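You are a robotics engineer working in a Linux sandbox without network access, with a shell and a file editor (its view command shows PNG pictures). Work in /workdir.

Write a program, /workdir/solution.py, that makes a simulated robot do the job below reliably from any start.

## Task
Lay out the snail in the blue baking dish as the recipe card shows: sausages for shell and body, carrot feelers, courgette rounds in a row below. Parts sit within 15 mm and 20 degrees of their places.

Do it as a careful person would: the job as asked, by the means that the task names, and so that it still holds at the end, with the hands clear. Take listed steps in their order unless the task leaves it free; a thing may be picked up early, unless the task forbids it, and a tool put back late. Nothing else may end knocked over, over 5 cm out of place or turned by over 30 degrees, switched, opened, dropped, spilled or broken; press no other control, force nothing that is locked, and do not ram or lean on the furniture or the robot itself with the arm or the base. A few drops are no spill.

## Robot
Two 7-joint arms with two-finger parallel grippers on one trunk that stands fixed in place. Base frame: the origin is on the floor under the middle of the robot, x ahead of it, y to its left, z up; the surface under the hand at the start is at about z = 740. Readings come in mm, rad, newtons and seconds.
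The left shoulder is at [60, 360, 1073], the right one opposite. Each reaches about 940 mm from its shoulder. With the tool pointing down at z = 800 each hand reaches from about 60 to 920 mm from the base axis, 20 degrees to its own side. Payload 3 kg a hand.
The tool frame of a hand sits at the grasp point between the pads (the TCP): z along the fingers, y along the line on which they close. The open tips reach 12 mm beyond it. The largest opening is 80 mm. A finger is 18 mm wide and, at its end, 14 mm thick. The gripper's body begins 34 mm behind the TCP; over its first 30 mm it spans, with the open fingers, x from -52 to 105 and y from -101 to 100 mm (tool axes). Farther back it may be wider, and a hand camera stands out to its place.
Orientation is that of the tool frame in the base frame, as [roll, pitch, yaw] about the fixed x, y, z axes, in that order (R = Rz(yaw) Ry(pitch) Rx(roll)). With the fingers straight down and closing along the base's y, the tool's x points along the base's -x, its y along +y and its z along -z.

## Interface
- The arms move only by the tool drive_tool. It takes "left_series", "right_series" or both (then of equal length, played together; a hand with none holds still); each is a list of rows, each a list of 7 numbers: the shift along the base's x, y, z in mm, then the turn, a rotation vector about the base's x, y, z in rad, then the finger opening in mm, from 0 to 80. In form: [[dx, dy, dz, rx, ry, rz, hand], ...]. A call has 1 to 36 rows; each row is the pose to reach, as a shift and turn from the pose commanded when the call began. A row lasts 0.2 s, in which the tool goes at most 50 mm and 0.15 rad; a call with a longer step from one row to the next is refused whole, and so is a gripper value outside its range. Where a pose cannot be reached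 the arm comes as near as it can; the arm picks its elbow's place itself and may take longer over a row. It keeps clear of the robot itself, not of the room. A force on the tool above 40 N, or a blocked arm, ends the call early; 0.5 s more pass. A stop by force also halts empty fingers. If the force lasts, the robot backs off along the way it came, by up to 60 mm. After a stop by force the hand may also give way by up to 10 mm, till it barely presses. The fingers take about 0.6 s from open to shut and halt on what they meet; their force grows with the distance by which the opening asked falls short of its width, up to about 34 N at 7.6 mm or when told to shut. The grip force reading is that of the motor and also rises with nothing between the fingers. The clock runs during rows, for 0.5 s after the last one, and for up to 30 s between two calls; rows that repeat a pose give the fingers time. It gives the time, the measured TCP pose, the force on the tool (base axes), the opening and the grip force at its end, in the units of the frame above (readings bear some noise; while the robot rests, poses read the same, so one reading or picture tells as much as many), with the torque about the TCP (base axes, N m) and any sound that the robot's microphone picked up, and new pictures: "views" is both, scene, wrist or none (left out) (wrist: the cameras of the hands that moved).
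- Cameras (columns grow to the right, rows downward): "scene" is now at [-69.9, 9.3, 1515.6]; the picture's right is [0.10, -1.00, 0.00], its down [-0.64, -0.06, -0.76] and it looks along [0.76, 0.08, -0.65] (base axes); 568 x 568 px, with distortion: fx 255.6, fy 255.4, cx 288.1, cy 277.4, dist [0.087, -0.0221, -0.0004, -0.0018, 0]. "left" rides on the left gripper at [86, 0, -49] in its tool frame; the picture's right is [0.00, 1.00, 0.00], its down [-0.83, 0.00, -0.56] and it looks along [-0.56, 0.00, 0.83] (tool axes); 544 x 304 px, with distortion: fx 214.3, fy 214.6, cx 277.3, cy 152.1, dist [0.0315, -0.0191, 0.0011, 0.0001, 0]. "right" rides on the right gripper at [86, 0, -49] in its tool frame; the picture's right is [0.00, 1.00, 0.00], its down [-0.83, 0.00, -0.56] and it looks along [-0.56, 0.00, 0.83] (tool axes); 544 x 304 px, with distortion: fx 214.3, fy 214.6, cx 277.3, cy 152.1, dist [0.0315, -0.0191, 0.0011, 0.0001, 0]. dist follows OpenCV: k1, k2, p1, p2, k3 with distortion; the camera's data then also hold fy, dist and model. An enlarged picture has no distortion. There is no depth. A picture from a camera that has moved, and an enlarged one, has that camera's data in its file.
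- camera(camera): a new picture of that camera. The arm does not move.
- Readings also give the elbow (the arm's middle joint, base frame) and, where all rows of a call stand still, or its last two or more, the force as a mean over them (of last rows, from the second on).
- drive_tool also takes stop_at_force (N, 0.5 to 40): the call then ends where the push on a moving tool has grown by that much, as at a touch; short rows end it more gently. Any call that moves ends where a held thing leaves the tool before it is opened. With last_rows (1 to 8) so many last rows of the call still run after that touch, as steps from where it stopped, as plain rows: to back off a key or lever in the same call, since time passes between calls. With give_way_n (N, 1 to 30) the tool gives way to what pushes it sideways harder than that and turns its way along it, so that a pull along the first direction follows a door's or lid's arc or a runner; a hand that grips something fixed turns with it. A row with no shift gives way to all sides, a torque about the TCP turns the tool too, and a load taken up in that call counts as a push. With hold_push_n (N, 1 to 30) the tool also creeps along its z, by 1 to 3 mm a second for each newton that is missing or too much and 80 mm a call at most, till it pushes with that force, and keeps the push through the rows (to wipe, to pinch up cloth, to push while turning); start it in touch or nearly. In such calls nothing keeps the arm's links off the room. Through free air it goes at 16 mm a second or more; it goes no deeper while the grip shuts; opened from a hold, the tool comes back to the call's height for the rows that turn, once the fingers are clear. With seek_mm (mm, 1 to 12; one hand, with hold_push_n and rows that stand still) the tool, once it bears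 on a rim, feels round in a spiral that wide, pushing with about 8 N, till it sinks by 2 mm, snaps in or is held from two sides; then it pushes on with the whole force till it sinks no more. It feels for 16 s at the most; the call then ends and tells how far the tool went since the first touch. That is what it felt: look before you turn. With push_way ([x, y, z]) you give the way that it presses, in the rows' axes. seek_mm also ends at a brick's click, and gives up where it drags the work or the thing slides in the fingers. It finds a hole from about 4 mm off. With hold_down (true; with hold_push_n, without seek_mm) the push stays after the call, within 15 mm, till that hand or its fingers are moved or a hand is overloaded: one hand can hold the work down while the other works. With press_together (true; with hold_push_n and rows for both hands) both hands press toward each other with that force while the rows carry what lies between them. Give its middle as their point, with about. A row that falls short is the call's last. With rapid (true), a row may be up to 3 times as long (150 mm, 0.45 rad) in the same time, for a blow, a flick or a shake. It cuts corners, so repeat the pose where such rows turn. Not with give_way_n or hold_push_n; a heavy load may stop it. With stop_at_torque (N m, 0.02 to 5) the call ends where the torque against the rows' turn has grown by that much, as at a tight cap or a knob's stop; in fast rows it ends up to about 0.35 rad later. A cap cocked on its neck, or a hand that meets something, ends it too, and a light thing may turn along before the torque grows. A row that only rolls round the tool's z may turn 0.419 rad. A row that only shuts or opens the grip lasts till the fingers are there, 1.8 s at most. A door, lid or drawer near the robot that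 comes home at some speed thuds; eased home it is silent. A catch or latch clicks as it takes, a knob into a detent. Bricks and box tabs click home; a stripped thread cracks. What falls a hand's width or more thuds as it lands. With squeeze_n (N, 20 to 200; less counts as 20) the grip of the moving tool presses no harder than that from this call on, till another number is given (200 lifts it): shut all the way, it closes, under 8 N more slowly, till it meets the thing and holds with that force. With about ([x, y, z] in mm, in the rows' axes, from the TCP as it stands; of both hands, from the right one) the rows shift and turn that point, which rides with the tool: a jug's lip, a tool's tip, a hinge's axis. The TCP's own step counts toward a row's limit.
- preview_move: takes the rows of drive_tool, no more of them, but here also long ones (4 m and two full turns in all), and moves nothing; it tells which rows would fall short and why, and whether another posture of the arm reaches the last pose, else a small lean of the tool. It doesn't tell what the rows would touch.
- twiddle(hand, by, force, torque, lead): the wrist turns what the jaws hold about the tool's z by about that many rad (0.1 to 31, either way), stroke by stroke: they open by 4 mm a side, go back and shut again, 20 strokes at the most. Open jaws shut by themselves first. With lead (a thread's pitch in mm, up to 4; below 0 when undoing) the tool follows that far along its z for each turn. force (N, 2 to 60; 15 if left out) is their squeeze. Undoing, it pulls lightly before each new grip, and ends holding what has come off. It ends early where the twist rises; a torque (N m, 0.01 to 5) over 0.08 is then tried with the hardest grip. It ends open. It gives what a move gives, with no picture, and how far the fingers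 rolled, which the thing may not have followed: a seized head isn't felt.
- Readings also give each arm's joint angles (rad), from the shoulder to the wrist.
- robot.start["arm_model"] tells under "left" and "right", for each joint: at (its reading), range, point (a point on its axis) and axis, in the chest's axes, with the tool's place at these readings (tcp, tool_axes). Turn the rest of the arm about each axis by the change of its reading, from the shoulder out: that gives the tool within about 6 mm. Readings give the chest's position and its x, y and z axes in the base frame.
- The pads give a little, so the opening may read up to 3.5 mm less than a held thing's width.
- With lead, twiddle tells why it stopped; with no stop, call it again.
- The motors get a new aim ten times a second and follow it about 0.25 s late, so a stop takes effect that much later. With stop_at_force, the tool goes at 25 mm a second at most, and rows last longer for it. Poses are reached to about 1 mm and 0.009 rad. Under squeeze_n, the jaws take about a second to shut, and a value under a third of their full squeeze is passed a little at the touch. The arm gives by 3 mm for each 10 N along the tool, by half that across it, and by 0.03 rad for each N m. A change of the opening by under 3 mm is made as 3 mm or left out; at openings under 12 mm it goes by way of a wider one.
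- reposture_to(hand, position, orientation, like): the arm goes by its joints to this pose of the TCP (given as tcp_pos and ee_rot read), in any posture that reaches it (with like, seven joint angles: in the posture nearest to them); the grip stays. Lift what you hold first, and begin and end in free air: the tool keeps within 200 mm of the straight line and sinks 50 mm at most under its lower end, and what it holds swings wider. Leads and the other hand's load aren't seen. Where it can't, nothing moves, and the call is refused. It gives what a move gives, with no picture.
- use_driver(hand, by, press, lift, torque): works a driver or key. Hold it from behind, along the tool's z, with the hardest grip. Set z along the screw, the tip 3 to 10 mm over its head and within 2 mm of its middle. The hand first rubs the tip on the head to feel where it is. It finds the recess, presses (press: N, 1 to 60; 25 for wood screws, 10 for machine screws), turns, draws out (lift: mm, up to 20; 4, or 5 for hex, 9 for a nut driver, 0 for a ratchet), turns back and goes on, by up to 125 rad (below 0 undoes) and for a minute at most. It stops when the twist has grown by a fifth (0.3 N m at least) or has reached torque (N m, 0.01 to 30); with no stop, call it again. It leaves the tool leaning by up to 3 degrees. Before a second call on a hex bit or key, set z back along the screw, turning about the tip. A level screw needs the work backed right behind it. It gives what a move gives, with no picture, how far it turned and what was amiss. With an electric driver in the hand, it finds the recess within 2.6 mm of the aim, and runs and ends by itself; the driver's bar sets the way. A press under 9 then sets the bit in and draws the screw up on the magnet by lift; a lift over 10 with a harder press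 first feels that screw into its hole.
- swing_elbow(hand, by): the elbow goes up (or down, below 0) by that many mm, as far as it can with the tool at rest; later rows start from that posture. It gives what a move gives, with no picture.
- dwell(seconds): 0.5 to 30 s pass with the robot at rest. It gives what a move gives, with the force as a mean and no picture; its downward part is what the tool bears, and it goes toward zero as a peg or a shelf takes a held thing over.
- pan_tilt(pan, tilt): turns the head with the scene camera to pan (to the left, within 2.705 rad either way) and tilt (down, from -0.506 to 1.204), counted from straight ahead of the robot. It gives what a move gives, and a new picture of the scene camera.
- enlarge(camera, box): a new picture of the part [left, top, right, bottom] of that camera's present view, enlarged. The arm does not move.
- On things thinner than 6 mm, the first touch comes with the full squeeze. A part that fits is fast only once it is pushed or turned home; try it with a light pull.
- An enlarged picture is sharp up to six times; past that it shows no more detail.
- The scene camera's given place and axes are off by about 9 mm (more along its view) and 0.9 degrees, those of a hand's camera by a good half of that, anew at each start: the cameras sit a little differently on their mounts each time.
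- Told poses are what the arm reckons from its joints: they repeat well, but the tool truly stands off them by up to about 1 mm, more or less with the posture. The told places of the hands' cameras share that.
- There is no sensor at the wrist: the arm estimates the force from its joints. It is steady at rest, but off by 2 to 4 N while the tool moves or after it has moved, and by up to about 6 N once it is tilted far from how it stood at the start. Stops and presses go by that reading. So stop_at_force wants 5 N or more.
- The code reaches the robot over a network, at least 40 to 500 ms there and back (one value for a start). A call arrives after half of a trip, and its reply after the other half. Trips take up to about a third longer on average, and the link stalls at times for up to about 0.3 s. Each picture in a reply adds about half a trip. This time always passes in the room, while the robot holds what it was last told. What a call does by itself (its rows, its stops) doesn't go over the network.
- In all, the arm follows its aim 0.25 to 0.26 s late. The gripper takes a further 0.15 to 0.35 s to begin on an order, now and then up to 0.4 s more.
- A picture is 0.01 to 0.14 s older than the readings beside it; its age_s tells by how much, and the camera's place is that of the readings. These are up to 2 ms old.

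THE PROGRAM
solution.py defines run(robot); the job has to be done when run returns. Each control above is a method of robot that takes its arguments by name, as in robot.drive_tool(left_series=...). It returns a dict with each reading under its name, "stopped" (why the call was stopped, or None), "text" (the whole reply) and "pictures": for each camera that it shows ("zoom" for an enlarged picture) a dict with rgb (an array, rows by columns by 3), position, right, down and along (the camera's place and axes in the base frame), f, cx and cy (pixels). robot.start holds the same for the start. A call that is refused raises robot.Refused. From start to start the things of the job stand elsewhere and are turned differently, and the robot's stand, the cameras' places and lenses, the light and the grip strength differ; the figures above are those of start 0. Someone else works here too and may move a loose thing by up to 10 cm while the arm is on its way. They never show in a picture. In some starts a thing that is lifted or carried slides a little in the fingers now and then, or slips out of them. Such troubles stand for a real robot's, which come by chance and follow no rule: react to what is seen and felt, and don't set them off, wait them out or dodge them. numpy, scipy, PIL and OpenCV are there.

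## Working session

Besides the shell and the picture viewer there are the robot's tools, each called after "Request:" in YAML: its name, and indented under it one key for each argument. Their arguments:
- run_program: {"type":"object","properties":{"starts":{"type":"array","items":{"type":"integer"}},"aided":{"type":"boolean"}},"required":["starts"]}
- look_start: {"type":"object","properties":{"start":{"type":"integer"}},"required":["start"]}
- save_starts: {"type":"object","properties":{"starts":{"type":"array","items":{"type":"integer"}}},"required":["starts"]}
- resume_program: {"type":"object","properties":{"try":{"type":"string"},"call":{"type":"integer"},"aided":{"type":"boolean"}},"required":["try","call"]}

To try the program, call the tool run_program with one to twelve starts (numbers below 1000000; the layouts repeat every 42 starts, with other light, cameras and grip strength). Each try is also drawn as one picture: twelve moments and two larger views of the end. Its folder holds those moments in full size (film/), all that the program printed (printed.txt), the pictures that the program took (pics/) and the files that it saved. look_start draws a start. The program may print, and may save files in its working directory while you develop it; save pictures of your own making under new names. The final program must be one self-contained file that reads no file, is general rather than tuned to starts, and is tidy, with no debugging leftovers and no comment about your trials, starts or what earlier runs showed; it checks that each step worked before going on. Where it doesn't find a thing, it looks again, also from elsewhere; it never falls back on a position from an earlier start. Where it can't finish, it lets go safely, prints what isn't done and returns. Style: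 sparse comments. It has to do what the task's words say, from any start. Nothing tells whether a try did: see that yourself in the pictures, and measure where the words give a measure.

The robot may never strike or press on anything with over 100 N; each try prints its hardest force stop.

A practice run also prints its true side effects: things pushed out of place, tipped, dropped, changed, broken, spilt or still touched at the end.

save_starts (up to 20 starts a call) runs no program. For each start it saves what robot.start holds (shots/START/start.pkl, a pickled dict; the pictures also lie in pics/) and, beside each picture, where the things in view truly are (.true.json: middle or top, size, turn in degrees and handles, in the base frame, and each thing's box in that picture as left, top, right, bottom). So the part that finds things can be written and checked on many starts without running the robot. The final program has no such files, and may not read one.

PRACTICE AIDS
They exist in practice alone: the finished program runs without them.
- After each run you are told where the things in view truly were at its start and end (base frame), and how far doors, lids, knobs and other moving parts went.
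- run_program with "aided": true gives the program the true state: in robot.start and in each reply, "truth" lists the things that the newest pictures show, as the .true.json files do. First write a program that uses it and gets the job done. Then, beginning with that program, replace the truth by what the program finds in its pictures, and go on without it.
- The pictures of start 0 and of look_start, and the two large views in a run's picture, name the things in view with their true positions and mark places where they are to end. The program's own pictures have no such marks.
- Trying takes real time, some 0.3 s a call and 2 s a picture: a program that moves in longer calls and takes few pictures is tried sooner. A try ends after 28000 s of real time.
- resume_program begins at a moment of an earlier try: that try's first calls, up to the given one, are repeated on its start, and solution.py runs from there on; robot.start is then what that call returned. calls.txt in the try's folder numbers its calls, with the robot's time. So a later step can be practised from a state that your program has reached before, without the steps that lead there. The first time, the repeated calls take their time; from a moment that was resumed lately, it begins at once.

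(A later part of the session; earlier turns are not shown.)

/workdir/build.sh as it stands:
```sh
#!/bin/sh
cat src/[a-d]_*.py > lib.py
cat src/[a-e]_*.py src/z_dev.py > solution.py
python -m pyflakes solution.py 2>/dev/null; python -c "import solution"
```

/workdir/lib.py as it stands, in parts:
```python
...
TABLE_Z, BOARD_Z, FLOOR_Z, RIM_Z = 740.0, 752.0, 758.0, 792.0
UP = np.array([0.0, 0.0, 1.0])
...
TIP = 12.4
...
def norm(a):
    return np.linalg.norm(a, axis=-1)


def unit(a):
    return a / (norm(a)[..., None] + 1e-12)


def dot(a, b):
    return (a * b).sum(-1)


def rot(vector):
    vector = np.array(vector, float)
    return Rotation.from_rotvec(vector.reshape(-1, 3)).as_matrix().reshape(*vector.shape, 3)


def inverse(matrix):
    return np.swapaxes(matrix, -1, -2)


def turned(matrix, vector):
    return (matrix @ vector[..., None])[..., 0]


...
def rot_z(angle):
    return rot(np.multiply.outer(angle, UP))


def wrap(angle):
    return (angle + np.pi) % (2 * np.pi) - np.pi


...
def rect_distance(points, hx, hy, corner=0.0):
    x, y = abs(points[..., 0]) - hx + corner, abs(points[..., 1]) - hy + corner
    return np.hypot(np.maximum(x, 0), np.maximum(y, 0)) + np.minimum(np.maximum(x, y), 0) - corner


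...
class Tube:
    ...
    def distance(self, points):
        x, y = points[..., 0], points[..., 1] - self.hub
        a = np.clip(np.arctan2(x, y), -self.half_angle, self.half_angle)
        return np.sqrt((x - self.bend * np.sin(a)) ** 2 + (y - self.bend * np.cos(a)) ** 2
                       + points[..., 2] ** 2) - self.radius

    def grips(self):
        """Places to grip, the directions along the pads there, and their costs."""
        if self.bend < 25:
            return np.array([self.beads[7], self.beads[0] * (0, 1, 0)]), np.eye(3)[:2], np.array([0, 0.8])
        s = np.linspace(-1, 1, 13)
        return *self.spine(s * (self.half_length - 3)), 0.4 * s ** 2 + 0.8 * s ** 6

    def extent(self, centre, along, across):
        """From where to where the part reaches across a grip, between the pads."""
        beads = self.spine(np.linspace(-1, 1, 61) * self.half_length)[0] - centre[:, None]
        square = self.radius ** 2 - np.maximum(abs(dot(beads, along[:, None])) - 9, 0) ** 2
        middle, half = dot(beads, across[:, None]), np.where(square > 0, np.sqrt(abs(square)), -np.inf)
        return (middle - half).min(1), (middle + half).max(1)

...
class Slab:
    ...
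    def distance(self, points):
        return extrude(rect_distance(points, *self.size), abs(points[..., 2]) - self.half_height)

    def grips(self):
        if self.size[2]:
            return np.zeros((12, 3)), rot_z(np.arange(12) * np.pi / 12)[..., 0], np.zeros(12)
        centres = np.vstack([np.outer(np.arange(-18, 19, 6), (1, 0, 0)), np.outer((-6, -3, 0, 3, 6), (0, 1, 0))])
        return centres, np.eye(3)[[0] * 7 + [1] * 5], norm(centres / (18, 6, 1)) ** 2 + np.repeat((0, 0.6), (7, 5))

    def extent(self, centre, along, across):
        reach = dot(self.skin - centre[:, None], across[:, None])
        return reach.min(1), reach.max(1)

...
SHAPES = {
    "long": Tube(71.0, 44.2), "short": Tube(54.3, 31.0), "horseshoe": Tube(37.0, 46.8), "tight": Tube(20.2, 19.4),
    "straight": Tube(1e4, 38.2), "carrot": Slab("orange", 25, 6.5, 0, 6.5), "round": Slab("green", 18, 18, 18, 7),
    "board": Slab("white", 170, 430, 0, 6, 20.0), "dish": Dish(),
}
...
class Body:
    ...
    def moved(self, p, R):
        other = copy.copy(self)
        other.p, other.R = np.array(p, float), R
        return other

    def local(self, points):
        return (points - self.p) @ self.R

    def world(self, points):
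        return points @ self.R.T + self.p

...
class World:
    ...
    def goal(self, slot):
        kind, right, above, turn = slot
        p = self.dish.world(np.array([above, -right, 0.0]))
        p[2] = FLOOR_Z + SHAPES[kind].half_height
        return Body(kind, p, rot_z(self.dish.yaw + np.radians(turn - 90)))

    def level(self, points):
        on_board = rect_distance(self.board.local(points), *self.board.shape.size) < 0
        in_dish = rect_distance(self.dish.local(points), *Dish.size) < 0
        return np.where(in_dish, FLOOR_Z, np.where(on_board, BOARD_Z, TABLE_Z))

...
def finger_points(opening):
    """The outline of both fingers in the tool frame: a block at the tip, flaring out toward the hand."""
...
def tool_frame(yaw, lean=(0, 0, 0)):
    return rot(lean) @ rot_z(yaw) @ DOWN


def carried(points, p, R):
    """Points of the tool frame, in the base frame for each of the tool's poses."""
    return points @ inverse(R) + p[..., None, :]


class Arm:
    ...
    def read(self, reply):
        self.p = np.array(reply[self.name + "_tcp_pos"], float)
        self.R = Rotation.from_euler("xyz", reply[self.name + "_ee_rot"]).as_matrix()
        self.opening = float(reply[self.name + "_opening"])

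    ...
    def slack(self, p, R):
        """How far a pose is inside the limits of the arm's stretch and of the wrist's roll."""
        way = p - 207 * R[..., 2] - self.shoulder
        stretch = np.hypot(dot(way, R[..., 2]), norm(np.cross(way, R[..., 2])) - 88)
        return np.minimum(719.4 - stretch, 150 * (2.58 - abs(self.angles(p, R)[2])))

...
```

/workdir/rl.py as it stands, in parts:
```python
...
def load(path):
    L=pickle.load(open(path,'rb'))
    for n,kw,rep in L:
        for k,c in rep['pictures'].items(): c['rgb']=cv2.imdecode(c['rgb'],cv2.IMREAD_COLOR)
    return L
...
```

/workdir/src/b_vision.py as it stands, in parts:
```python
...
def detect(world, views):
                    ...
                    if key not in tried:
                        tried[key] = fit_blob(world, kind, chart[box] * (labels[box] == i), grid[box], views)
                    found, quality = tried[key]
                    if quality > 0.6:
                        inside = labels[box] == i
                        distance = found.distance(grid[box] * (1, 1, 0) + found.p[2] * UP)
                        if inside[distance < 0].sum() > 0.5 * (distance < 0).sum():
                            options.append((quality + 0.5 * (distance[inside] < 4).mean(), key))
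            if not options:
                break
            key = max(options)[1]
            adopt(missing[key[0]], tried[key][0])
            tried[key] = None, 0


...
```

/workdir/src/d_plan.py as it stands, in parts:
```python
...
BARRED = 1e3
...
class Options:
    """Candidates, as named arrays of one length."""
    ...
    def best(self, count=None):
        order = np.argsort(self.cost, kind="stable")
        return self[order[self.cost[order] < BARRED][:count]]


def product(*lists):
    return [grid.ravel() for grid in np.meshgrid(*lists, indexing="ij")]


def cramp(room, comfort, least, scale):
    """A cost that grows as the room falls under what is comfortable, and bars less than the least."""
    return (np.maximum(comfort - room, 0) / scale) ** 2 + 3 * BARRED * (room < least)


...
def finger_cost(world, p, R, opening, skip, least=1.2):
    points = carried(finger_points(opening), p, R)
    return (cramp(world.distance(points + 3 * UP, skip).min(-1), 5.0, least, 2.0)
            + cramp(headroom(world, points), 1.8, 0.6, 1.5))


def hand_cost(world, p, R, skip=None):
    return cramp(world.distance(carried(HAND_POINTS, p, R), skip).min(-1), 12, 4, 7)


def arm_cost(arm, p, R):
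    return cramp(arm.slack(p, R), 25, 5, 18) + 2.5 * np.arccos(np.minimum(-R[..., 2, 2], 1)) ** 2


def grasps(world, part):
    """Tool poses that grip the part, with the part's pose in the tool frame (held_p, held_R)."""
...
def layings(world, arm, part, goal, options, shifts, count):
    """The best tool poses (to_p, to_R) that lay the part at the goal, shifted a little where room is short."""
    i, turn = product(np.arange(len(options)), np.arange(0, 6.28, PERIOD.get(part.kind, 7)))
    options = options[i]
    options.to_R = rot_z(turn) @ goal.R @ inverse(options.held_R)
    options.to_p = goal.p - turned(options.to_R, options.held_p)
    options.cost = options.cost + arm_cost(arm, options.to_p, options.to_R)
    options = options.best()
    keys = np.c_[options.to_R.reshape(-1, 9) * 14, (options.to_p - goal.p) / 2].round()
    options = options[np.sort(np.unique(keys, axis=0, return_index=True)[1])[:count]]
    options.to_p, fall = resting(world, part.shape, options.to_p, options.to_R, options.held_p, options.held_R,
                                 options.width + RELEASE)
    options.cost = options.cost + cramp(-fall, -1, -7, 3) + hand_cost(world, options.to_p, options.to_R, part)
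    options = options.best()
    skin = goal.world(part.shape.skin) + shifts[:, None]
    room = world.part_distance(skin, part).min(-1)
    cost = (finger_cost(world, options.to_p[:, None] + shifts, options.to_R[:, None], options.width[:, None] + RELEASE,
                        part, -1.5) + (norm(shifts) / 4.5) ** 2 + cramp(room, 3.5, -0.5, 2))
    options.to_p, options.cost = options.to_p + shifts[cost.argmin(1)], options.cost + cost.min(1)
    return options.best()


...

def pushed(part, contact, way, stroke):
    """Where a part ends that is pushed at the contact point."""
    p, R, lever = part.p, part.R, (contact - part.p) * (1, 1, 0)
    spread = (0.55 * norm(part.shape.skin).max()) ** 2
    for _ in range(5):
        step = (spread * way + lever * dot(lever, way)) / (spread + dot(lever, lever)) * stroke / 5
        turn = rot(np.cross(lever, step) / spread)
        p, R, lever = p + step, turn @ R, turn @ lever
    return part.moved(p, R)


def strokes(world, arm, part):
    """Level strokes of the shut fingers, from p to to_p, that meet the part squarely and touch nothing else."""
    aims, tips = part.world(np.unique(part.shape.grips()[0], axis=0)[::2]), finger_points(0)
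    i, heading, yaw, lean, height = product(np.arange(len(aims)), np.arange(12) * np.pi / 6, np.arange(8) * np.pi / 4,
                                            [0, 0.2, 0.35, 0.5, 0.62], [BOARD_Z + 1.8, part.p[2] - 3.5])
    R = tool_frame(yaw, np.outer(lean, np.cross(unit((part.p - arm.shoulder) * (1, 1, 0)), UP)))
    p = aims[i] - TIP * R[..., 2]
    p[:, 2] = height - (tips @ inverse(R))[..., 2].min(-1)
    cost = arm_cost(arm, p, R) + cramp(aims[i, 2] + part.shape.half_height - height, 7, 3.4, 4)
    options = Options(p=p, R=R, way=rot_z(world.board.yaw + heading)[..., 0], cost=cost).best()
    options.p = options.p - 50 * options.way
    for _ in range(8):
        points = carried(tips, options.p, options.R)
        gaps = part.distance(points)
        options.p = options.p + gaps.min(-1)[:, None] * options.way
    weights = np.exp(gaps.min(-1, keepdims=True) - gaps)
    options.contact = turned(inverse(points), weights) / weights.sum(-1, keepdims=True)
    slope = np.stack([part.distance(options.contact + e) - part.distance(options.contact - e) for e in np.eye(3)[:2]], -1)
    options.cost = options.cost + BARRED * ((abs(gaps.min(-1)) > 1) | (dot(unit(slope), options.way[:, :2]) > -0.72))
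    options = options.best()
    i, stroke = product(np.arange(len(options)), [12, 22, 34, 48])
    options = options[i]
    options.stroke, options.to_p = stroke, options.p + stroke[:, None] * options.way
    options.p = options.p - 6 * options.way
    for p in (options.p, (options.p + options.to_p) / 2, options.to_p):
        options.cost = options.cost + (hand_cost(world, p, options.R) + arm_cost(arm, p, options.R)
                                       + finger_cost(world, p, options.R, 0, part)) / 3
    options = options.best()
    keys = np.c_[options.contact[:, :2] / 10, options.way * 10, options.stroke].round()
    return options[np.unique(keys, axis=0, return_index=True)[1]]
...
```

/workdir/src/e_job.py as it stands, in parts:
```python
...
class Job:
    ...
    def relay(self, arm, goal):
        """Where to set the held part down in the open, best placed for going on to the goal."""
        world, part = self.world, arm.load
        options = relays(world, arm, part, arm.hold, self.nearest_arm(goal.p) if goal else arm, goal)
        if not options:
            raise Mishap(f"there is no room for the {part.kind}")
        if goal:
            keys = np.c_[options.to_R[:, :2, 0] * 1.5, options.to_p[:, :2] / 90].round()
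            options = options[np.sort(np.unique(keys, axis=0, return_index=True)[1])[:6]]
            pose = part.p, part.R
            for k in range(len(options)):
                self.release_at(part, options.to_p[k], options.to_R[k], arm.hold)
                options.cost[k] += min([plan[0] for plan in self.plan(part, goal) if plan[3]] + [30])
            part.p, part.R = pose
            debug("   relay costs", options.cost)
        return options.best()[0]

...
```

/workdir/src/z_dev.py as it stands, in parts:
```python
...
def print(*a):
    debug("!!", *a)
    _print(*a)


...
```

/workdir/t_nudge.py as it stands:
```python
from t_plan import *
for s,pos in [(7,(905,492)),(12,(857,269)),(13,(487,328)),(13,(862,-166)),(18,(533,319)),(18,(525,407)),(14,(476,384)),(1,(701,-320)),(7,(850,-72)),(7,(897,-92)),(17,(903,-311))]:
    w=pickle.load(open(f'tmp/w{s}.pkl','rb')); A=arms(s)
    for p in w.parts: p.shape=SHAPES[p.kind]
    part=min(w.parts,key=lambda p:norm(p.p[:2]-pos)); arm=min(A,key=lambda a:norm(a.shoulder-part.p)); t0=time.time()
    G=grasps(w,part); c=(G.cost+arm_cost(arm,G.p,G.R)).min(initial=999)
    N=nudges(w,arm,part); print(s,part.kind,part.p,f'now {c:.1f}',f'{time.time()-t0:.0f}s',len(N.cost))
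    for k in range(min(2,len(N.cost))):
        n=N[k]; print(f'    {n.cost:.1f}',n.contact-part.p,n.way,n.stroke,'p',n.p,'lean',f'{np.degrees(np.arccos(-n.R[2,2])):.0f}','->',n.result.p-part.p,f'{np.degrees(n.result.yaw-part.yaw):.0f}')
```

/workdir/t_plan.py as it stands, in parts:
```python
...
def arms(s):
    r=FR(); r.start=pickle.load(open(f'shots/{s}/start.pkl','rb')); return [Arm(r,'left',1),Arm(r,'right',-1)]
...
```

```bash
cd /workdir && python - <<'EOF'
p='/workdir/src/d_plan.py'; s=open(p).read()
s=s.replace('''        return self[order[self.cost[order] < BARRED][:count]]
''','''        return self[order[self.cost[order] < BARRED][:count]]

    def distinct(self, *keys):
        """The first candidate of each group whose keys round to the same numbers."""
        return self[np.sort(np.unique(np.column_stack(keys).round() + 0.0, axis=0, return_index=True)[1])]
''')
s=s.replace('''    keys = np.c_[options.to_R.reshape(-1, 9) * 14, (options.to_p - goal.p) / 2].round()
    options = options[np.sort(np.unique(keys, axis=0, return_index=True)[1])[:count]]
''','''    options = options.distinct(options.to_R.reshape(-1, 9) * 14, (options.to_p - goal.p) / 2)[:count]
''')
a=s.index('def pushed(')
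s=s[:a]+'''def pushed(part, contact, way, stroke):
    """Where a part ends that is pushed at the contact point."""
    p, R, lever = part.p, part.R, (contact - part.p) * (1, 1, 0)
    spread = (0.55 * norm(part.shape.skin).max()) ** 2
    for _ in range(8):
        step = (spread * way + lever * dot(lever, way)) / (spread + dot(lever, lever)) * stroke / 8
        turn = rot(np.cross(lever, step) / spread)
        p, R, lever = p + step, turn @ R, turn @ lever
    return part.moved(p, R)


def strokes(world, arm, part):
    """Level strokes of the shut fingers, from p to to_p, that meet the part squarely and touch nothing else."""
    def pose_cost(p, R):
        return hand_cost(world, p, R) + arm_cost(arm, p, R) + finger_cost(world, p, R, 0, part)

    aims, tips = part.world(np.unique(part.shape.grips()[0], axis=0)[::2]), finger_points(0)
    outward = unit((part.p - arm.shoulder) * (1, 1, 0))
    i, heading, yaw, lean, depth, beyond = product(np.arange(len(aims)), np.arange(12) * np.pi / 6, np.arange(8) * np.pi / 4,
                                                   [0, 0.2, 0.35, 0.5, 0.62], [-4.8, 0, 4], [0, 18])
    R = tool_frame(yaw, np.outer(lean, np.cross(outward, UP)))
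    p = aims[i] - TIP * R[..., 2] + np.outer(beyond * lean, outward)
    p[:, 2] = aims[i, 2] - depth - (tips @ inverse(R))[..., 2].min(-1)
    options = Options(p=p, R=R, way=rot_z(world.board.yaw + heading)[..., 0],
                      cost=arm_cost(arm, p, R) + BARRED * (beyond > 60 * lean)).best(9000)
    options.p = options.p - 56 * options.way
    for _ in range(9):
        points = carried(tips, options.p, options.R)
        gaps = part.distance(points)
        options.p = options.p + gaps.min(-1)[:, None] * options.way
    weights = np.exp(gaps.min(-1, keepdims=True) - gaps)
    options.contact = turned(inverse(points), weights) / weights.sum(-1, keepdims=True)
    normal = unit(np.stack([part.distance(options.contact + e) - part.distance(options.contact - e) for e in np.eye(3)], -1))
    askew = dot(unit(normal * (1, 1, 0)), options.way) > -0.72
    options.cost = options.cost + BARRED * (askew | (abs(gaps.min(-1)) > 1)) + cramp(-normal[:, 2], -0.3, -0.85, 0.3)
    options = options.best()
    options.p, options.touch = options.p - 6 * options.way, options.p
    options.cost = options.cost + pose_cost(options.p, options.R) / 2
    options = options.best()
    options = options.distinct(options.contact[:, :2] / 10, options.way * 10, options.R[:, 2, 2] * 30)
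    i, stroke = product(np.arange(len(options)), [12, 22, 34, 48, 70, 100])
    options = options[i]
    options.stroke, options.to_p = stroke, options.touch + stroke[:, None] * options.way
    for share in (0.25, 0.5, 0.75, 1):
        options.cost = options.cost + pose_cost(options.p + share * (options.to_p - options.p), options.R) / 8
        options = options.best()
    return options.distinct(options.contact[:, :2] / 10, options.way * 10, options.stroke)


def nudges(world, arm, part):
    """Strokes that free the part for a grasp, or get it nearer to that; their cost takes in that of the grasp."""
    options = strokes(world, arm, part)
    options.result = np.array([pushed(part, *row) for row in zip(options.contact, options.way, options.stroke)])
    centres, along, _ = part.shape.grips()
    low, high = part.shape.extent(centres, along, np.cross(UP, along))
    options.effort = 0.3 * options.cost + options.stroke / 60
    for k, result in enumerate(options.result):
        p, R = result.world(centres) + 9 * UP, tool_frame(result.yaw + np.arctan2(along[:, 1], along[:, 0]))
        way = (p - arm.shoulder) * (1, 1, 0)
        far = np.maximum(norm(way) - 800, 0) / (14 + 44 * dot(unit(way), R[..., 0]) ** 4)
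        halfway = pushed(part, options.contact[k], options.way[k], options.stroke[k] / 2)
        skin = np.vstack([body.world(part.shape.skin) for body in (halfway, result)])
        blocked = world.distance(skin + UP, part).min() < -3 or world.level(result.p) != world.level(part.p)
        options.cost[k] = (options.effort[k] + BARRED * blocked
                           + (np.minimum(finger_cost(world, p, R, high - low + 10, part), 20) + far ** 2).min())
    options, part.known = options.best(16), False
    for k, result in enumerate(options.result):
        after = grasps(world, result)
        options.cost[k] = (options.effort[k] + after.cost + arm_cost(arm, after.p, after.R)).min(initial=30 + options.cost[k])
    part.known = True
    return options.best()
'''
open(p,'w').write(s)
p='/workdir/src/e_job.py'; s=open(p).read()
s=s.replace('''            keys = np.c_[options.to_R[:, :2, 0] * 1.5, options.to_p[:, :2] / 90].round()
            options = options[np.sort(np.unique(keys, axis=0, return_index=True)[1])[:6]]
''','''            options = options.distinct(options.to_R[:, :2, 0] * 1.5, options.to_p[:, :2] / 90)[:6]
''')
open(p,'w').write(s)
EOF
./build.sh; /usr/bin/env time -v python t_nudge.py 2>&1 | egrep -v "^\s+[A-Za-z]" ; python t_nudge.py
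```

```text
env: ‘time’: No such file or directory
7 long [905.6 492.1 749. ] now 999.0 7s 16
    45.8 [-3.3 19.3  8.5] [1. 0. 0.] 22 p [894.  504.7 770.3] lean 36 -> [14.9 -0.1  0. ] -21
    46.3 [ 0.2 -3.3  8.4] [ 0.9 -0.5  0. ] 22 p [896.8 496.  770.3] lean 36 -> [ 18.8 -11.    0. ] 4
12 long [857.7 269.2 749. ] now 999.0 8s 16
    31.6 [ 4.5 47.2  6.5] [ 0.5 -0.9  0. ] 22 p [848.9 336.  764.3] lean 20 -> [  0.6 -17.    0. ] -13
    31.9 [ 4.5 47.2  6.5] [ 0.5 -0.9  0. ] 34 p [848.9 336.  764.3] lean 20 -> [  0.3 -25.1   0. ] -21
13 short [487.  328.6 749. ] now 999.0 8s 16
    1.5 [5.9 0.6 4.9] [-1.  0.  0.] 22 p [507.9 328.6 766.2] lean 0 -> [-22.   -0.2   0. ] 2
    1.5 [ 5.9 -3.1  5.2] [-0.9  0.5  0. ] 22 p [504.5 324.6 767.9] lean 11 -> [-19.1  10.9   0. ] 1
13 straight [ 862.1 -166.6  749. ] now 999.0 7s 16
    3.4 [ -0.5 -36.7   7.2] [0.9 0.5 0. ] 70 p [ 850.3 -212.3  766.1] lean 36 -> [24.6 14.9  0. ] 68
    3.5 [-8.9 41.7  7.6] [ 0.5 -0.9  0. ] 100 p [ 846.8 -107.3  770.5] lean 29 -> [  9.8 -77.6   0. ] -57
18 short [533.3 319.4 749. ] now 4.9 8s 16
    1.0 [13.1 14.2  4.9] [-1. -0.  0.] 22 p [568.5 337.2 766.2] lean 0 -> [-15.   -4.4   0. ] 25
    1.1 [11.8 23.1  4.9] [-1. -0.  0.] 22 p [567.1 346.2 766.2] lean 0 -> [-10.   -3.2   0. ] 28
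18 tight [525.4 407.4 749. ] now 3.9 2s 16
    0.4 [14.6 -0.2  4.9] [-1. -0.  0.] 12 p [561.9 410.5 766.2] lean 0 -> [-12.    0.1   0. ] -0
    0.4 [ -0.4 -16.4   1.6] [-0.5  0.9  0. ] 22 p [539.3 376.6 764.1] lean 11 -> [-3. 17.  0.] -29
14 short [475.9 384.4 749. ] now 3.2 8s 16
    0.3 [ 5.7 10.   4.9] [-0.9  0.5  0. ] 12 p [495.8 388.9 766.2] lean 0 -> [-8.   4.9  0. ] 13
    0.3 [ 6.2 14.6  4.9] [-1. -0.  0.] 12 p [497.  393.2 766.2] lean 0 -> [-8.1 -1.2  0. ] 15
1 carrot [ 701.5 -320.6  746.5] now 4.8 6s 14
    1.6 [24.3  6.5  5. ] [-1. -0.  0.] 70 p [ 742.8 -317.8  768.4] lean 20 -> [-50.3 -20.5   0. ] 68
    1.7 [24.3  6.5  5. ] [-1. -0.  0.] 48 p [ 742.8 -317.8  768.4] lean 20 -> [-39.6 -13.9   0. ] 38
7 carrot [849.9 -72.4 758.5] now 6.9 9s 16
    1.9 [  6.6 -13.1   6.2] [-0.9 -0.5  0. ] 22 p [866.1 -81.5 779.5] lean 20 -> [-9.3 -9.4  0. ] -39
    2.1 [ 6.4 -8.5  6.1] [-0.9 -0.5  0. ] 22 p [868.4 -78.5 782. ] lean 29 -> [-12.2  -8.6   0. ] -39
7 carrot [897.1 -92.5 755.5] now 5.0 5s 16
    3.7 [-18.1  12.3  14.5] [ 0. -1.  0.] 34 p [875.6 -62.3 784.2] lean 29 -> [  3.2 -13.    0. ] -302
    3.8 [-18.9  10.3  14.5] [ 0.5 -0.9  0. ] 34 p [871.7 -65.1 784.2] lean 29 -> [ 19.5 -12.9   0. ] -314
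17 carrot [ 903.  -311.3  752.4] now 5.3 7s 16
    2.6 [-15.7 -14.4   6.9] [ 0.9 -0.5  0. ] 12 p [ 869.4 -314.7  768. ] lean 20 -> [ 4.1 -1.1  0. ] 22
    2.6 [-12.8  -6.3   6.7] [ 0.5 -0.9  0. ] 12 p [ 874.5 -298.9  768. ] lean 20 -> [ 2.6 -5.8  0. ] 23
```

```bash
cd /workdir && cat > t_x.py <<'EOF'
from t_plan import *
for s,pos in [(7,(905,492)),(12,(857,269))]:
    w=pickle.load(open(f'tmp/w{s}.pkl','rb')); arm=arms(s)[0]
    for p in w.parts: p.shape=SHAPES[p.kind]
    part=min(w.parts,key=lambda p:norm(p.p[:2]-pos))
    print(w.board.p,part.world(part.shape.beads)[[0,7,14]].ravel(),[(p.kind,p.p.round()) for p in w.parts if 0<norm(p.p-part.p)<150])
    O=strokes(w,arm,part); print(len(O))
    O=O[np.lexsort((O.stroke,O.contact[:,1].round(-1),np.arctan2(O.way[:,1],O.way[:,0]).round(1)))]
    last=None
    for k in range(len(O)):
        o=O[k]; key=(tuple(o.way.round(1)),o.contact[1].round(-1))
        r=pushed(part,o.contact,o.way,o.stroke); d=w.distance(r.world(part.shape.skin)+UP,part).min()
        if key!=last: print('\n',o.way[:2],(o.contact-part.p).round(),f'lean {np.degrees(np.arccos(-o.R[2,2])):.0f}',end=' ')
        last=key; print(f'{o.stroke}:c{o.cost:.0f},{np.degrees(wrap(r.yaw-part.yaw)):.0f}°,d{d:.0f}',end=' ')
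    print()
EOF
python t_x.py | cut -c1-220
```

```text
[720.1 166.7 746. ] [897.8 533.3 749.  912.3 492.3 749.  900.1 450.5 749. ] [('horseshoe', array([775., 442., 761.]))]
182

 [-1. -0.] [13. -9.  7.] lean 36 12:c5,-6°,d-5 22:c5,-12°,d-5 34:c5,-19°,d-5 48:c380,-29°,d-5 70:c755,-46°,d-5 
 [-1. -0.] [12. 15.  6.] lean 36 12:c4,9°,d-5 22:c4,17°,d-5 34:c4,28°,d-5 48:c379,41°,d-5 70:c379,61°,d-5 100:c754,86°,d-5 
 [-1. -0.] [ 9. 27.  6.] lean 36 12:c4,12°,d-5 22:c4,22°,d-5 34:c4,34°,d-5 48:c379,47°,d-5 70:c754,66°,d-5 
 [-0.9 -0.5] [13. -7.  7.] lean 36 12:c5,-9°,d-5 22:c5,-17°,d-5 34:c755,-27°,d-5 48:c756,-39°,d-5 
 [-0.9 -0.5] [14. -1.  6.] lean 36 12:c4,-6°,d-5 22:c4,-11°,d-5 34:c4,-18°,d-5 48:c4,-27°,d-5 70:c755,-42°,d-5 100:c756,-66°,d-6 
 [-0.9 -0.5] [13. 11.  6.] lean 36 12:c4,2°,d-5 22:c4,4°,d-5 34:c4,7°,d-5 48:c4,11°,d-5 70:c754,19°,d-5 100:c755,34°,d-7 
 [-0.9 -0.5] [11. 20.  6.] lean 36 12:c4,7°,d-5 22:c4,13°,d-5 34:c4,21°,d-5 48:c379,32°,d-5 70:c754,52°,d-5 
 [-0.9 -0.5] [ 6. 32.  6.] lean 36 12:c4,10°,d-5 12:c4,8°,d-5 22:c3,18°,d-5 22:c4,15°,d-5 34:c4,30°,d-5 34:c4,25°,d-5 48:c379,38°,d-5 48:c379,43°,d-5 70:c754,59°,d-5 70:c754,65°,d-5 
 [-0.9 -0.5] [ 4. 37.  5.] lean 36 12:c3,10°,d-5 22:c3,19°,d-5 34:c756,30°,d-5 
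 [-0.9 -0.5] [-3. 46.  7.] lean 29 12:c4,10°,d-5 22:c4,19°,d-5 34:c4,30°,d-5 48:c4,42°,d-5 70:c4,61°,d-5 100:c755,81°,d-5 
 [-0.5 -0.9] [10. 23.  6.] lean 36 12:c4,1°,d-4 12:c4,2°,d-5 22:c3,5°,d-5 22:c4,3°,d-5 34:c3,8°,d-5 34:c3,5°,d-5 48:c3,12°,d-5 48:c3,8°,d-5 70:c379,13°,d-5 70:c756,21°,d-5 100:c754,24°,d-5 
 [-0.5 -0.9] [ 2. 40.  5.] lean 36 12:c3,6°,d-4 22:c3,11°,d-5 34:c3,18°,d-5 48:c755,28°,d-5 
 [-0.5 -0.9] [-3. 48.  4.] lean 36 12:c3,6°,d-4 12:c3,6°,d-4 22:c3,12°,d-5 22:c756,11°,d-5 34:c755,20°,d-5 
 [ 0. -1.] [-6. 50.  2.] lean 29 12:c2,1°,d-1 12:c3,3°,d-1 22:c2,3°,d-1 22:c3,5°,d-1 34:c2,5°,d-1 34:c3,9°,d-1 48:c2,7°,d-1 48:c3,13°,d-5 70:c2,12°,d-12 70:c3,22°,d-19 100:c377,21°,d-24 100:c379,39°,d-40 
 [ 0.5 -0.9] [ -6. -33.   8.] lean 29 22:c756,13°,d-4 34:c755,18°,d-5 48:c756,23°,d-4 
 [ 0.5 -0.9] [-12.  47.   6.] lean 36 12:c3,-3°,d1 22:c3,-6°,d1 34:c3,-10°,d1 48:c4,-16°,d1 70:c379,-27°,d-2 
 [ 0.9 -0.5] [ -5. -29.   8.] lean 36 12:c380,11°,d-2 22:c756,19°,d-3 
 [ 0.9 -0.5] [ -2. -22.   8.] lean 36 12:c5,10°,d-2 22:c5,18°,d-1 34:c380,27°,d0 
 [ 0.9 -0.5] [ -0. -12.   8.] lean 36 12:c5,8°,d1 22:c5,14°,d1 34:c380,20°,d1 
 [ 0.9 -0.5] [ 0. -3.  8.] lean 36 12:c5,2°,d1 22:c5,4°,d1 34:c380,6°,d1 
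 [ 0.9 -0.5] [-1. 11.  9.] lean 29 12:c5,-7°,d1 22:c5,-14°,d1 
 [ 0.9 -0.5] [-2. 14.  9.] lean 36 12:c5,-8°,d1 22:c5,-15°,d1 34:c380,-24°,d1 
 [1. 0.] [ -4. -26.   8.] lean 36 12:c5,12°,d-2 22:c5,22°,d-2 34:c380,34°,d-2 
 [1. 0.] [ 0. -7.  8.] lean 36 12:c5,5°,d1 22:c5,10°,d1 
 [1. 0.] [-3. 19.  8.] lean 36 12:c5,-11°,d1 22:c5,-21°,d1 34:c756,-32°,d1 
 [1. 0.] [-12.  39.   8.] lean 36 12:c5,-11°,d-2 22:c5,-21°,d-3 34:c5,-32°,d-5 48:c756,-45°,d-5 70:c757,-62°,d-3 
 [0.9 0.5] [ -0. -11.   9.] lean 36 12:c5,7°,d1 22:c5,13°,d1 34:c755,21°,d1 
 [0.9 0.5] [-1.  9.  8.] lean 36 12:c5,-6°,d1 22:c5,-11°,d1 34:c380,-17°,d1 48:c756,-22°,d1 
 [0.9 0.5] [-2. 16.  8.] lean 36 12:c5,-10°,d1 22:c5,-17°,d1 34:c380,-25°,d1 48:c755,-33°,d1 
 [0.9 0.5] [-8. 31.  8.] lean 36 12:c5,-11°,d-2 22:c5,-20°,d-3 34:c5,-30°,d-4 48:c755,-39°,d-2 70:c757,-51°,d1 
 [0.9 0.5] [-9. 34.  9.] lean 29 12:c5,-11°,d-2 12:c5,-11°,d-2 22:c5,-20°,d-4 22:c5,-20°,d-4 34:c5,-30°,d-5 34:c380,-29°,d-5 48:c380,-39°,d-5 48:c756,-39°,d-4 70:c756,-52°,d-1 
 [0.5 0.9] [-7. 29.  9.] lean 29 12:c5,-8°,d-2 22:c5,-13°,d-2 34:c5,-20°,d-5 48:c5,-26°,d-5 70:c755,-33°,d-2 100:c757,-38°,d1 
 [0.5 0.9] [-11.  35.   8.] lean 36 12:c5,-8°,d-2 22:c5,-14°,d-4 34:c5,-20°,d-5 48:c5,-26°,d-5 70:c755,-33°,d-5 100:c757,-40°,d1 
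 [-0.9  0.5] [  8. -30.   7.] lean 36 12:c5,-9°,d-5 22:c756,-18°,d-5 
 [-0.9  0.5] [ 13. -10.   7.] lean 36 12:c5,-1°,d-5 22:c4,-3°,d-5 34:c4,-5°,d-5 48:c380,-7°,d-5 70:c755,-13°,d-5 100:c755,-22°,d-5 
 [-0.9  0.5] [14. -1.  6.] lean 36 12:c4,5°,d-5 22:c4,9°,d-5 34:c4,15°,d-5 48:c379,23°,d-5 70:c755,36°,d-5 100:c380,58°,d-5 
 [-0.9  0.5] [13. 12.  6.] lean 36 12:c4,11°,d-5 22:c4,20°,d-5 34:c4,31°,d-5 48:c4,43°,d-5 70:c4,60°,d-5 100:c4,79°,d-5 
[671.4 -32.1 746. ] [864.  227.8 749.  851.1 269.3 749.  864.8 310.6 749. ] [('horseshoe', array([771., 219., 761.])), ('short', array([785., 304., 761.]))]
172

 [-1. -0.] [  6. -26.   7.] lean 29 12:c3,-12°,d-4 22:c378,-22°,d-5 34:c754,-34°,d-5 
 [-1. -0.] [ 1. -4.  5.] lean 20 12:c2,-4°,d-4 22:c377,-7°,d-5 34:c377,-11°,d-5 48:c377,-15°,d-5 70:c377,-22°,d-6 100:c756,-32°,d-7 
 [-1. -0.] [ 2. -4.  2.] lean 11 12:c1,-3°,d-4 22:c2,2°,d-5 34:c2,4°,d-5 48:c2,5°,d-5 70:c2,8°,d-6 100:c383,30°,d-5 
 [-1. -0.] [ 3. 10.  2.] lean 11 12:c1,8°,d-4 22:c753,15°,d-5 
 [-1. -0.] [ 8. 24.  2.] lean 11 12:c1,12°,d-4 12:c1,12°,d-4 22:c1,22°,d-5 22:c1,21°,d-5 34:c2,34°,d-5 48:c2,47°,d-5 70:c2,65°,d-5 100:c383,83°,d-7 
 [-1. -0.] [13. 35.  3.] lean 20 12:c1,11°,d-3 22:c1,21°,d-5 34:c1,33°,d-5 48:c1,46°,d-5 70:c1,64°,d-5 100:c381,83°,d-6 
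 [-1. -0.] [15. 41.  5.] lean 11 12:c2,11°,d-2 22:c2,20°,d-5 34:c2,31°,d-5 48:c2,43°,d-5 70:c379,61°,d-5 100:c761,80°,d-6 
 [-0.9 -0.5] [ 10. -35.   7.] lean 29 12:c3,-11°,d-2 22:c379,-20°,d-5 34:c754,-30°,d-5 
 [-0.9 -0.5] [  8. -30.   7.] lean 29 12:c3,-11°,d-2 22:c754,-20°,d-5 34:c754,-30°,d-5 
 [-0.9 -0.5] [  4. -19.   6.] lean 29 12:c3,-11°,d-4 22:c378,-19°,d-5 34:c754,-28°,d-5 
 [-0.9 -0.5] [ 1. -4.  5.] lean 20 12:c2,-4°,d-4 22:c2,-7°,d-5 34:c753,-11°,d-5 48:c753,-15°,d-5 
 [-0.9 -0.5] [ 2. -3.  2.] lean 11 12:c1,-3°,d-4 22:c376,-6°,d-5 
 [-0.9 -0.5] [ 4. 12.  2.] lean 11 12:c1,7°,d-4 22:c1,12°,d-5 34:c378,23°,d-5 48:c753,34°,d-5 
 [-0.9 -0.5] [16. 41.  2.] lean 20 12:c1,7°,d-2 22:c1,14°,d-5 34:c1,23°,d-5 48:c753,35°,d-5 
 [-0.9 -0.5] [14. 48.  2.] lean 20 12:c1,8°,d-2 22:c1,15°,d-4 34:c753,24°,d-5 
 [-0.5 -0.9] [  8. -31.   7.] lean 29 12:c3,-8°,d-2 12:c3,-8°,d-2 22:c3,-14°,d-2 22:c378,-14°,d-3 34:c754,-19°,d-5 34:c754,-20°,d-5 48:c756,-26°,d-5 
 [-0.5 -0.9] [  5. -22.   6.] lean 20 12:c2,-8°,d-2 22:c2,-13°,d-4 34:c378,-19°,d-5 48:c754,-25°,d-5 
 [-0.5 -0.9] [14. 46.  0.] lean 11 12:c751,3°,d-2 22:c751,5°,d-4 34:c376,7°,d-4 48:c751,11°,d-5 
 [-0.5 -0.9] [12. 48.  3.] lean 11 12:c0,3°,d-2 12:c0,4°,d-2 22:c0,6°,d-3 22:c0,8°,d-2 34:c0,14°,d-7 34:c2,9°,d-4 48:c2,14°,d-5 48:c753,21°,d-11 
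 [ 0. -1.] [ 9. 51.  1.] lean 11 12:c0,-2°,d-1 12:c0,-1°,d-1 22:c0,-4°,d-2 22:c0,-3°,d-2 34:c0,-6°,d-2 34:c0,-4°,d-2 48:c0,-7°,d-3 48:c752,-9°,d-4 70:c1,-12°,d-5 70:c755,-16°,d-5 100:c1,-21°,d-5 
 [ 0.5 -0.9] [ 0. 41.  8.] lean 29 12:c6,-6°,d1 22:c6,-12°,d1 34:c381,-20°,d0 48:c756,-30°,d-3 70:c756,-49°,d-5 
 [ 0.5 -0.9] [ 4. 47.  6.] lean 20 12:c3,-7°,d1 22:c3,-13°,d-0 34:c3,-21°,d-2 48:c4,-31°,d-5 70:c755,-49°,d-5 100:c758,-75°,d-5 
 [0.5 0.9] [ -9. -22.   8.] lean 11 12:c4,2°,d1 22:c380,4°,d1 34:c755,7°,d1 
 [-0.5  0.9] [ 6. 20.  2.] lean 11 12:c1,8°,d-2 22:c1,14°,d-4 34:c1,20°,d-5 48:c2,26°,d-5 70:c2,32°,d-5 100:c2,39°,d-5 
 [-0.5  0.9] [10. 31.  6.] lean 29 12:c2,8°,d-1 12:c2,8°,d-2 22:c2,14°,d-2 22:c2,14°,d-3 34:c2,21°,d-5 34:c2,20°,d-5 48:c2,27°,d-5 48:c2,26°,d-5 70:c2,34°,d-5 70:c2,33°,d-5 100:c2,40°,d-5 100:c2,39°,d-5 
 [-0.5  0.9] [14. 38.  6.] lean 29 12:c3,8°,d-0 22:c3,14°,d-2 34:c2,21°,d-3 48:c2,27°,d-5 70:c2,35°,d-5 100:c2,42°,d-5 
 [-0.9  0.5] [ 13. -40.   6.] lean 36 12:c755,-8°,d-2 
 [-0.9  0.5] [  3. -12.   6.] lean 29 12:c3,-7°,d-4 22:c3,-13°,d-5 34:c3,-21°,d-5 48:c3,-31°,d-5 70:c379,-47°,d-5 100:c761,-69°,d-7 
 [-0.9  0.5] [3. 2. 2.] lean 11 12:c1,3°,d-4 22:c376,5°,d-5 34:c377,2°,d-5 48:c377,3°,d-5 70:c753,5°,d-7 100:c760,7°,d-6 
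 [-0.9  0.5] [ 3. 11.  2.] lean 11 12:c1,8°,d-4 22:c1,15°,d-5 34:c2,24°,d-5 48:c2,32°,d-7 70:c382,44°,d-7 100:c761,55°,d-7 
 [-0.9  0.5] [ 8. 25.  2.] lean 11 12:c1,12°,d-3 12:c1,11°,d-4 22:c1,21°,d-5 22:c1,20°,d-5 34:c2,28°,d-5 34:c753,31°,d-5 48:c2,37°,d-6 70:c382,49°,d-6 100:c760,60°,d-6 
 [-0.9  0.5] [ 9. 28.  3.] lean 20 12:c1,12°,d-2 22:c1,20°,d-5 34:c377,30°,d-5 
 [-0.9  0.5] [15. 41.  5.] lean 29 12:c3,11°,d-2 22:c3,19°,d-5 34:c3,29°,d-5 48:c3,39°,d-5 70:c382,51°,d-5 100:c382,63°,d-6 
```

```bash
cd /workdir && python - <<'EOF'
p='/workdir/src/d_plan.py'; s=open(p).read()
a=s.index('def pushed('); b=s.index('def strokes(')
s=s[:a]+'''def pushed(world, part, options):
    """Where the part ends after each stroke, sliding along the board's edge; and whether it jams or meets something."""
    p, yaw, room = np.tile(part.p, (len(options), 1)), np.zeros(len(options)), np.inf
    skin, spread = part.shape.skin[::3] @ part.R.T, (0.55 * norm(part.shape.skin).max()) ** 2
    low = skin[part.p[2] + skin[:, 2] < BOARD_Z + 0.5] * (world.level(part.p) == TABLE_Z)

    def shove(lever, way, depth):
        torque = np.cross(lever, way)[:, 2] / spread
        push = depth / (1 + spread * torque ** 2)
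        p[:], yaw[:] = p + push[:, None] * way, yaw + push * torque

    def edge(points):
        return rect_distance(world.board.local(points), *world.board.shape.size)

    for step, share in enumerate(np.repeat(np.arange(1, 13) / 12, 4)):
        for way in (options.way, np.cross(UP, options.way)):
            lever = turned(rot_z(yaw), options.contact - part.p)
            shove(lever, way, dot(options.contact + share * options.stroke[:, None] * options.way - p - lever, way))
        if low.any():
            points = carried(low, p, rot_z(yaw))
            point = points[np.arange(len(p)), edge(points).argmin(1)]
            normal = unit(np.stack([edge(point + e) - edge(point - e) for e in np.eye(3)], -1))
            shove(point - p, normal, np.maximum(-edge(point), 0))
        if step % 16 == 15:
            room = np.minimum(room, world.distance(carried(skin, p + UP, rot_z(yaw)), part).min(-1))
    lag = norm(options.contact + options.stroke[:, None] * options.way - p - turned(rot_z(yaw), options.contact - part.p))
    blocked = (room < -3) | (lag > 2.5) | (world.level(p) != world.level(part.p)) | (abs(yaw) > 1.5)
    return np.array([part.moved(q, R @ part.R) for q, R in zip(p, rot_z(yaw))]), blocked


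'''+s[b:]
s=s.replace('''    options.result = np.array([pushed(part, *row) for row in zip(options.contact, options.way, options.stroke)])
''','''    if not options:
        return options
    options.result, blocked = pushed(world, part, options)
    options = options[~blocked]
''')
s=s.replace('''        halfway = pushed(part, options.contact[k], options.way[k], options.stroke[k] / 2)
        skin = np.vstack([body.world(part.shape.skin) for body in (halfway, result)])
        blocked = world.distance(skin + UP, part).min() < -3 or world.level(result.p) != world.level(part.p)
        options.cost[k] = (options.effort[k] + BARRED * blocked
                           + (np.minimum(finger_cost(world, p, R, high - low + 10, part), 20) + far ** 2).min())
''','''        room = np.minimum(finger_cost(world, p, R, high - low + 10, part), 20)
        options.cost[k] = options.effort[k] + (room + far ** 2).min()
''')
open(p,'w').write(s)
EOF
./build.sh; cat > t_nudge.py <<'EOF'
from t_plan import *
for s,pos in [(7,(905,492)),(12,(857,269)),(13,(487,328)),(13,(862,-166)),(18,(533,319)),(1,(701,-320)),(7,(850,-72)),(7,(897,-92)),(17,(903,-311))][:int(sys.argv[1])]:
    w=pickle.load(open(f'tmp/w{s}.pkl','rb')); A=arms(s)
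    for p in w.parts: p.shape=SHAPES[p.kind]
    part=min(w.parts,key=lambda p:norm(p.p[:2]-pos)); arm=min(A,key=lambda a:norm(a.shoulder-part.p))
    for it in range(4):
        G=grasps(w,part); c=(G.cost+arm_cost(arm,G.p,G.R)).min(initial=999); t0=time.time()
        if it and c<6: break
        N=nudges(w,arm,part); n=N[0]
        print(s,part.kind,part.p,f'now {c:.1f}',f'{time.time()-t0:.0f}s',f'-> {n.cost:.1f}',n.contact-part.p,n.way[:2],n.stroke,'lean',f'{np.degrees(np.arccos(-n.R[2,2])):.0f}','->',(n.result.p-part.p)[:2],f'{np.degrees(wrap(n.result.yaw-part.yaw)):.0f}')
        part.p,part.R=n.result.p,n.result.R
EOF
python t_nudge.py 9
```

```text
7 long [905.6 492.1 749. ] now 999.0 6s -> 43.2 [-12.4  38.9   7.6] [1. 0.] 34 lean 36 -> [15.2 -1.4] -27
7 long [920.8 490.7 749. ] now 999.0 6s -> 34.8 [1.6 6.9 6.3] [ 0.9 -0.5] 12 lean 36 -> [ 9.7 -5.8] -6
7 long [930.5 484.9 749. ] now 999.0 6s -> 35.3 [-5.8 -6.8  5.9] [ 0.9 -0.5] 12 lean 36 -> [ 9.5 -5.3] 7
7 long [940.  479.5 749. ] now 999.0 5s -> 41.1 [-27.7 -34.8   7.5] [ 0.9 -0.5] 12 lean 36 -> [ 3.2 -1.3] 11
12 long [857.7 269.2 749. ] now 999.0 7s -> 5.0 [ 9.6 30.9  5.6] [-0.5  0.9] 22 lean 29 -> [ 2.9 18.1] 22
13 short [487.  328.6 749. ] now 999.0 7s -> 1.5 [5.9 0.6 4.9] [-1.  0.] 22 lean 0 -> [-22.   -0.2] 2
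13 straight [ 862.1 -166.6  749. ] now 999.0 7s -> 3.5 [-8.9 41.7  7.6] [ 0.5 -0.9] 100 lean 29 -> [ 12.4 -76.3] -54
18 short [533.3 319.4 749. ] now 4.9 8s -> 1.2 [11.8 23.1  4.9] [-1. -0.] 22 lean 0 -> [-9.8 -2.9] 28
1 carrot [ 701.5 -320.6  746.5] now 4.8 7s -> 0.8 [25.4 -2.2  5.7] [-0.9  0.5] 22 lean 29 -> [ -2.8 -15.9] 74
7 carrot [849.9 -72.4 758.5] now 6.9 9s -> 1.8 [  6.6 -13.1   6.2] [-0.9 -0.5] 22 lean 20 -> [-9.4 -9.8] -39
7 carrot [897.1 -92.5 755.5] now 5.0 6s -> 3.1 [-18.1  12.3  14.5] [ 0. -1.] 34 lean 29 -> [  4.  -14.8] 50
17 carrot [ 903.  -311.3  752.4] now 5.3 6s -> 2.5 [-15.7 -14.4   6.9] [ 0.9 -0.5] 12 lean 20 -> [ 3.4 -1. ] 23
```

```bash
cd /workdir && cat > t_x.py <<'EOF'
from t_plan import *
s,pos=7,(905,492)
w=pickle.load(open(f'tmp/w{s}.pkl','rb')); arm=arms(s)[0]
for p in w.parts: p.shape=SHAPES[p.kind]
part=min(w.parts,key=lambda p:norm(p.p[:2]-pos))
for it in range(2):
    # by hand: +y pushes on the near end
    B=part.world(part.shape.beads); print(B[[0,7,14],:2].ravel())
    best=[]
    for x in np.arange(896,925,3.):
      for lean in (0.35,0.45,0.55,0.65):
        for yaw in np.arange(16)*np.pi/8:
          for h in (743,746,749,753.5):
            R=tool_frame(yaw,lean*np.cross([1,0.1,0],UP)); tips=finger_points(0)
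            p=np.array([x,400,0.])-TIP*R[:,2]; p[2]=h-(tips@R.T)[:,2].min()
            for _ in range(9): g=part.distance(carried(tips,p,R)); p=p+g.min()*np.array([0,1,0])
            if abs(g.min())>1: continue
            c=carried(tips,p,R)[g.argmin()]
            best.append((float(hand_cost(w,p,R)+arm_cost(arm,p,R)+finger_cost(w,p,R,0,part)),float(hand_cost(w,p,R)),float(arm_cost(arm,p,R)),float(finger_cost(w,p,R,0,part)),float(arm.slack(p+(0,70,0),R)),x,lean,yaw,h,*(c-B[14])))
    best.sort(); print(np.array(best[:4]))
    N=nudges(w,arm,part); part.p,part.R=N.result[0].p,N.result[0].R
EOF
python t_x.py
```

```text
[897.8 533.3 912.3 492.3 900.1 450.5]
[[  0.9   0.2   0.8   0.   14.2 920.    0.6   3.1 753.5  12.    6.4   6. ]
 [  1.1   0.2   0.9   0.    3.8 920.    0.5   3.1 753.5  11.7   5.3   5.7]
 [  1.1   0.1   1.1   0.   21.7 920.    0.7   3.1 753.5  12.5   7.7   6.2]
 [  1.3   0.4   0.9   0.   10.1 923.    0.6   3.1 749.   12.2   6.9   6.1]]
[932.4 531.  926.8 487.8 897.2 456. ]
[[  0.9   0.1   0.8   0.   14.1 920.    0.6   3.1 753.5  15.    1.6   6. ]
 [  1.    0.3   0.8   0.    6.8 917.    0.5   3.1 753.5  11.6  -1.3   5.7]
 [  1.1   0.1   1.    0.    3.6 920.    0.5   3.1 753.5  14.6   1.    5.7]
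 [  1.1   0.1   1.1   0.   21.7 920.    0.7   3.1 753.5  15.4   2.2   6.2]]
```

```bash
cd /workdir && cat > t_x.py <<'EOF'
from t_plan import *
s,pos=7,(905,492)
w=pickle.load(open(f'tmp/w{s}.pkl','rb')); arm=arms(s)[0]
for p in w.parts: p.shape=SHAPES[p.kind]
part=min(w.parts,key=lambda p:norm(p.p[:2]-pos))
N=nudges(w,arm,part); part.p,part.R=N.result[0].p,N.result[0].R
O=strokes(w,arm,part); res,bl=pushed(w,part,O); part.known=False
print(len(O),(O.way[:,1]>0.4).sum())
for k in np.flatnonzero((O.way[:,1]>0.8)&(O.stroke>30)&(O.contact[:,1]<480))[:25]:
    r=res[k]; G=grasps(w,r); c=(G.cost+arm_cost(arm,G.p,G.R)).min(initial=99)
    print(O.way[k,:2],O.contact[k]-part.p,O.stroke[k],f'{O.cost[k]:.1f}',bl[k],(r.p-part.p)[:2],f'{np.degrees(r.yaw-part.yaw):.0f} grasp {c:.1f}')
EOF
python t_x.py
```

```text
71 8
[-0.5  0.9] [ -6.9 -30.6   7. ] 70 379.5 True [-9.2 10. ] 233 grasp 99.0
[-0.5  0.9] [ -6.9 -30.6   7. ] 100 379.6 True [-20.4  34.9] 216 grasp 99.0
[-0.5  0.9] [ -6.9 -30.6   7. ] 48 754.7 True [12.   6.4] 274 grasp 99.0
[-0.5  0.9] [ -6.9 -30.6   7. ] 34 755.0 True [-19.7  32.7] 27 grasp 99.0
```

```bash
cd /workdir && python - <<'EOF'
p='/workdir/src/d_plan.py'; s=open(p).read()
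s=s.replace('''    askew = dot(unit(normal * (1, 1, 0)), options.way) > -0.72
    options.cost = options.cost + BARRED * (askew | (abs(gaps.min(-1)) > 1)) + cramp(-normal[:, 2], -0.3, -0.85, 0.3)
''','''    options.cost = (options.cost + BARRED * (abs(gaps.min(-1)) > 1) + cramp(-normal[:, 2], -0.3, -0.85, 0.3)
                    + cramp(-dot(unit(normal * (1, 1, 0)), options.way), 0.9, 0.6, 0.15))
''')
s=s.replace('''    for share in (0.25, 0.5, 0.75, 1):
        options.cost = options.cost + pose_cost(options.p + share * (options.to_p - options.p), options.R) / 8
        options = options.best()
    return options.distinct(''','''    costs = [pose_cost(options.p + share * (options.to_p - options.p), options.R) for share in (0.25, 0.5, 0.75, 1)]
    options.cost = options.cost + np.max(costs, 0) / 2
    options = options.best()
    return options.distinct(''')
a=s.index('def nudges(')
s=s[:a]+'''def nudges(world, arm, part, look_ahead=True):
    """Strokes that free the part for a grasp, at once or with one more; their cost takes in that of the grasp."""
    options = strokes(world, arm, part)
    if not options:
        return options
    options.result, blocked = pushed(world, part, options)
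    options = options[~blocked]
    centres, along, _ = part.shape.grips()
    low, high = part.shape.extent(centres, along, np.cross(UP, along))
    options.effort = 0.3 * options.cost + options.stroke / 60
    for k, result in enumerate(options.result):
        p, R = result.world(centres) + 9 * UP, tool_frame(result.yaw + np.arctan2(along[:, 1], along[:, 0]))
        way = (p - arm.shoulder) * (1, 1, 0)
        far = np.maximum(norm(way) - 800, 0) / (14 + 44 * dot(unit(way), R[..., 0]) ** 4)
        room = np.minimum(finger_cost(world, p, R, high - low + 10, part), 20)
        options.cost[k] = options.effort[k] + (room + far ** 2).min()
    options, part.known = options.best(), False
    options = options.distinct(np.reshape([[*body.p[:2] / 6, body.yaw * 8] for body in options.result], (-1, 3)))[:20]
    for k, result in enumerate(options.result):
        after = grasps(world, result)
        options.cost[k] = options.effort[k] + (after.cost + arm_cost(arm, after.p, after.R)).min(initial=BARRED)
    if look_ahead and not options.best():
        for k, result in enumerate(options.result[:10]):
            options.cost[k] = options.effort[k] + nudges(world, arm, result, False).cost.min(initial=BARRED)
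    part.known = True
    return options.best()
'''
open(p,'w').write(s)
EOF
./build.sh; python t_nudge.py 4
```

```text
7 long [905.6 492.1 749. ] now 999.0 85s -> 5.8 [-8.  30.6  8.4] [0.9 0.5] 34 lean 36 -> [15.  16.6] -26
7 long [920.6 508.7 749. ] now 999.0 8s -> 3.6 [-22.8 -44.    2.3] [-0.  1.] 48 lean 20 -> [17.3 33. ] -27
12 long [857.7 269.2 749. ] now 999.0 12s -> 4.9 [-11.1 -13.2   8.4] [0.5 0.9] 34 lean 11 -> [18.5 28. ] -7
13 short [487.  328.6 749. ] now 999.0 10s -> 1.0 [ 6.2 12.   5.2] [-0.9  0.5] 34 lean 11 -> [-20.8  15.7] 38
13 straight [ 862.1 -166.6  749. ] now 999.0 9s -> 3.5 [-8.9 41.7  7.6] [ 0.5 -0.9] 100 lean 29 -> [ 12.4 -76.3] -54
```

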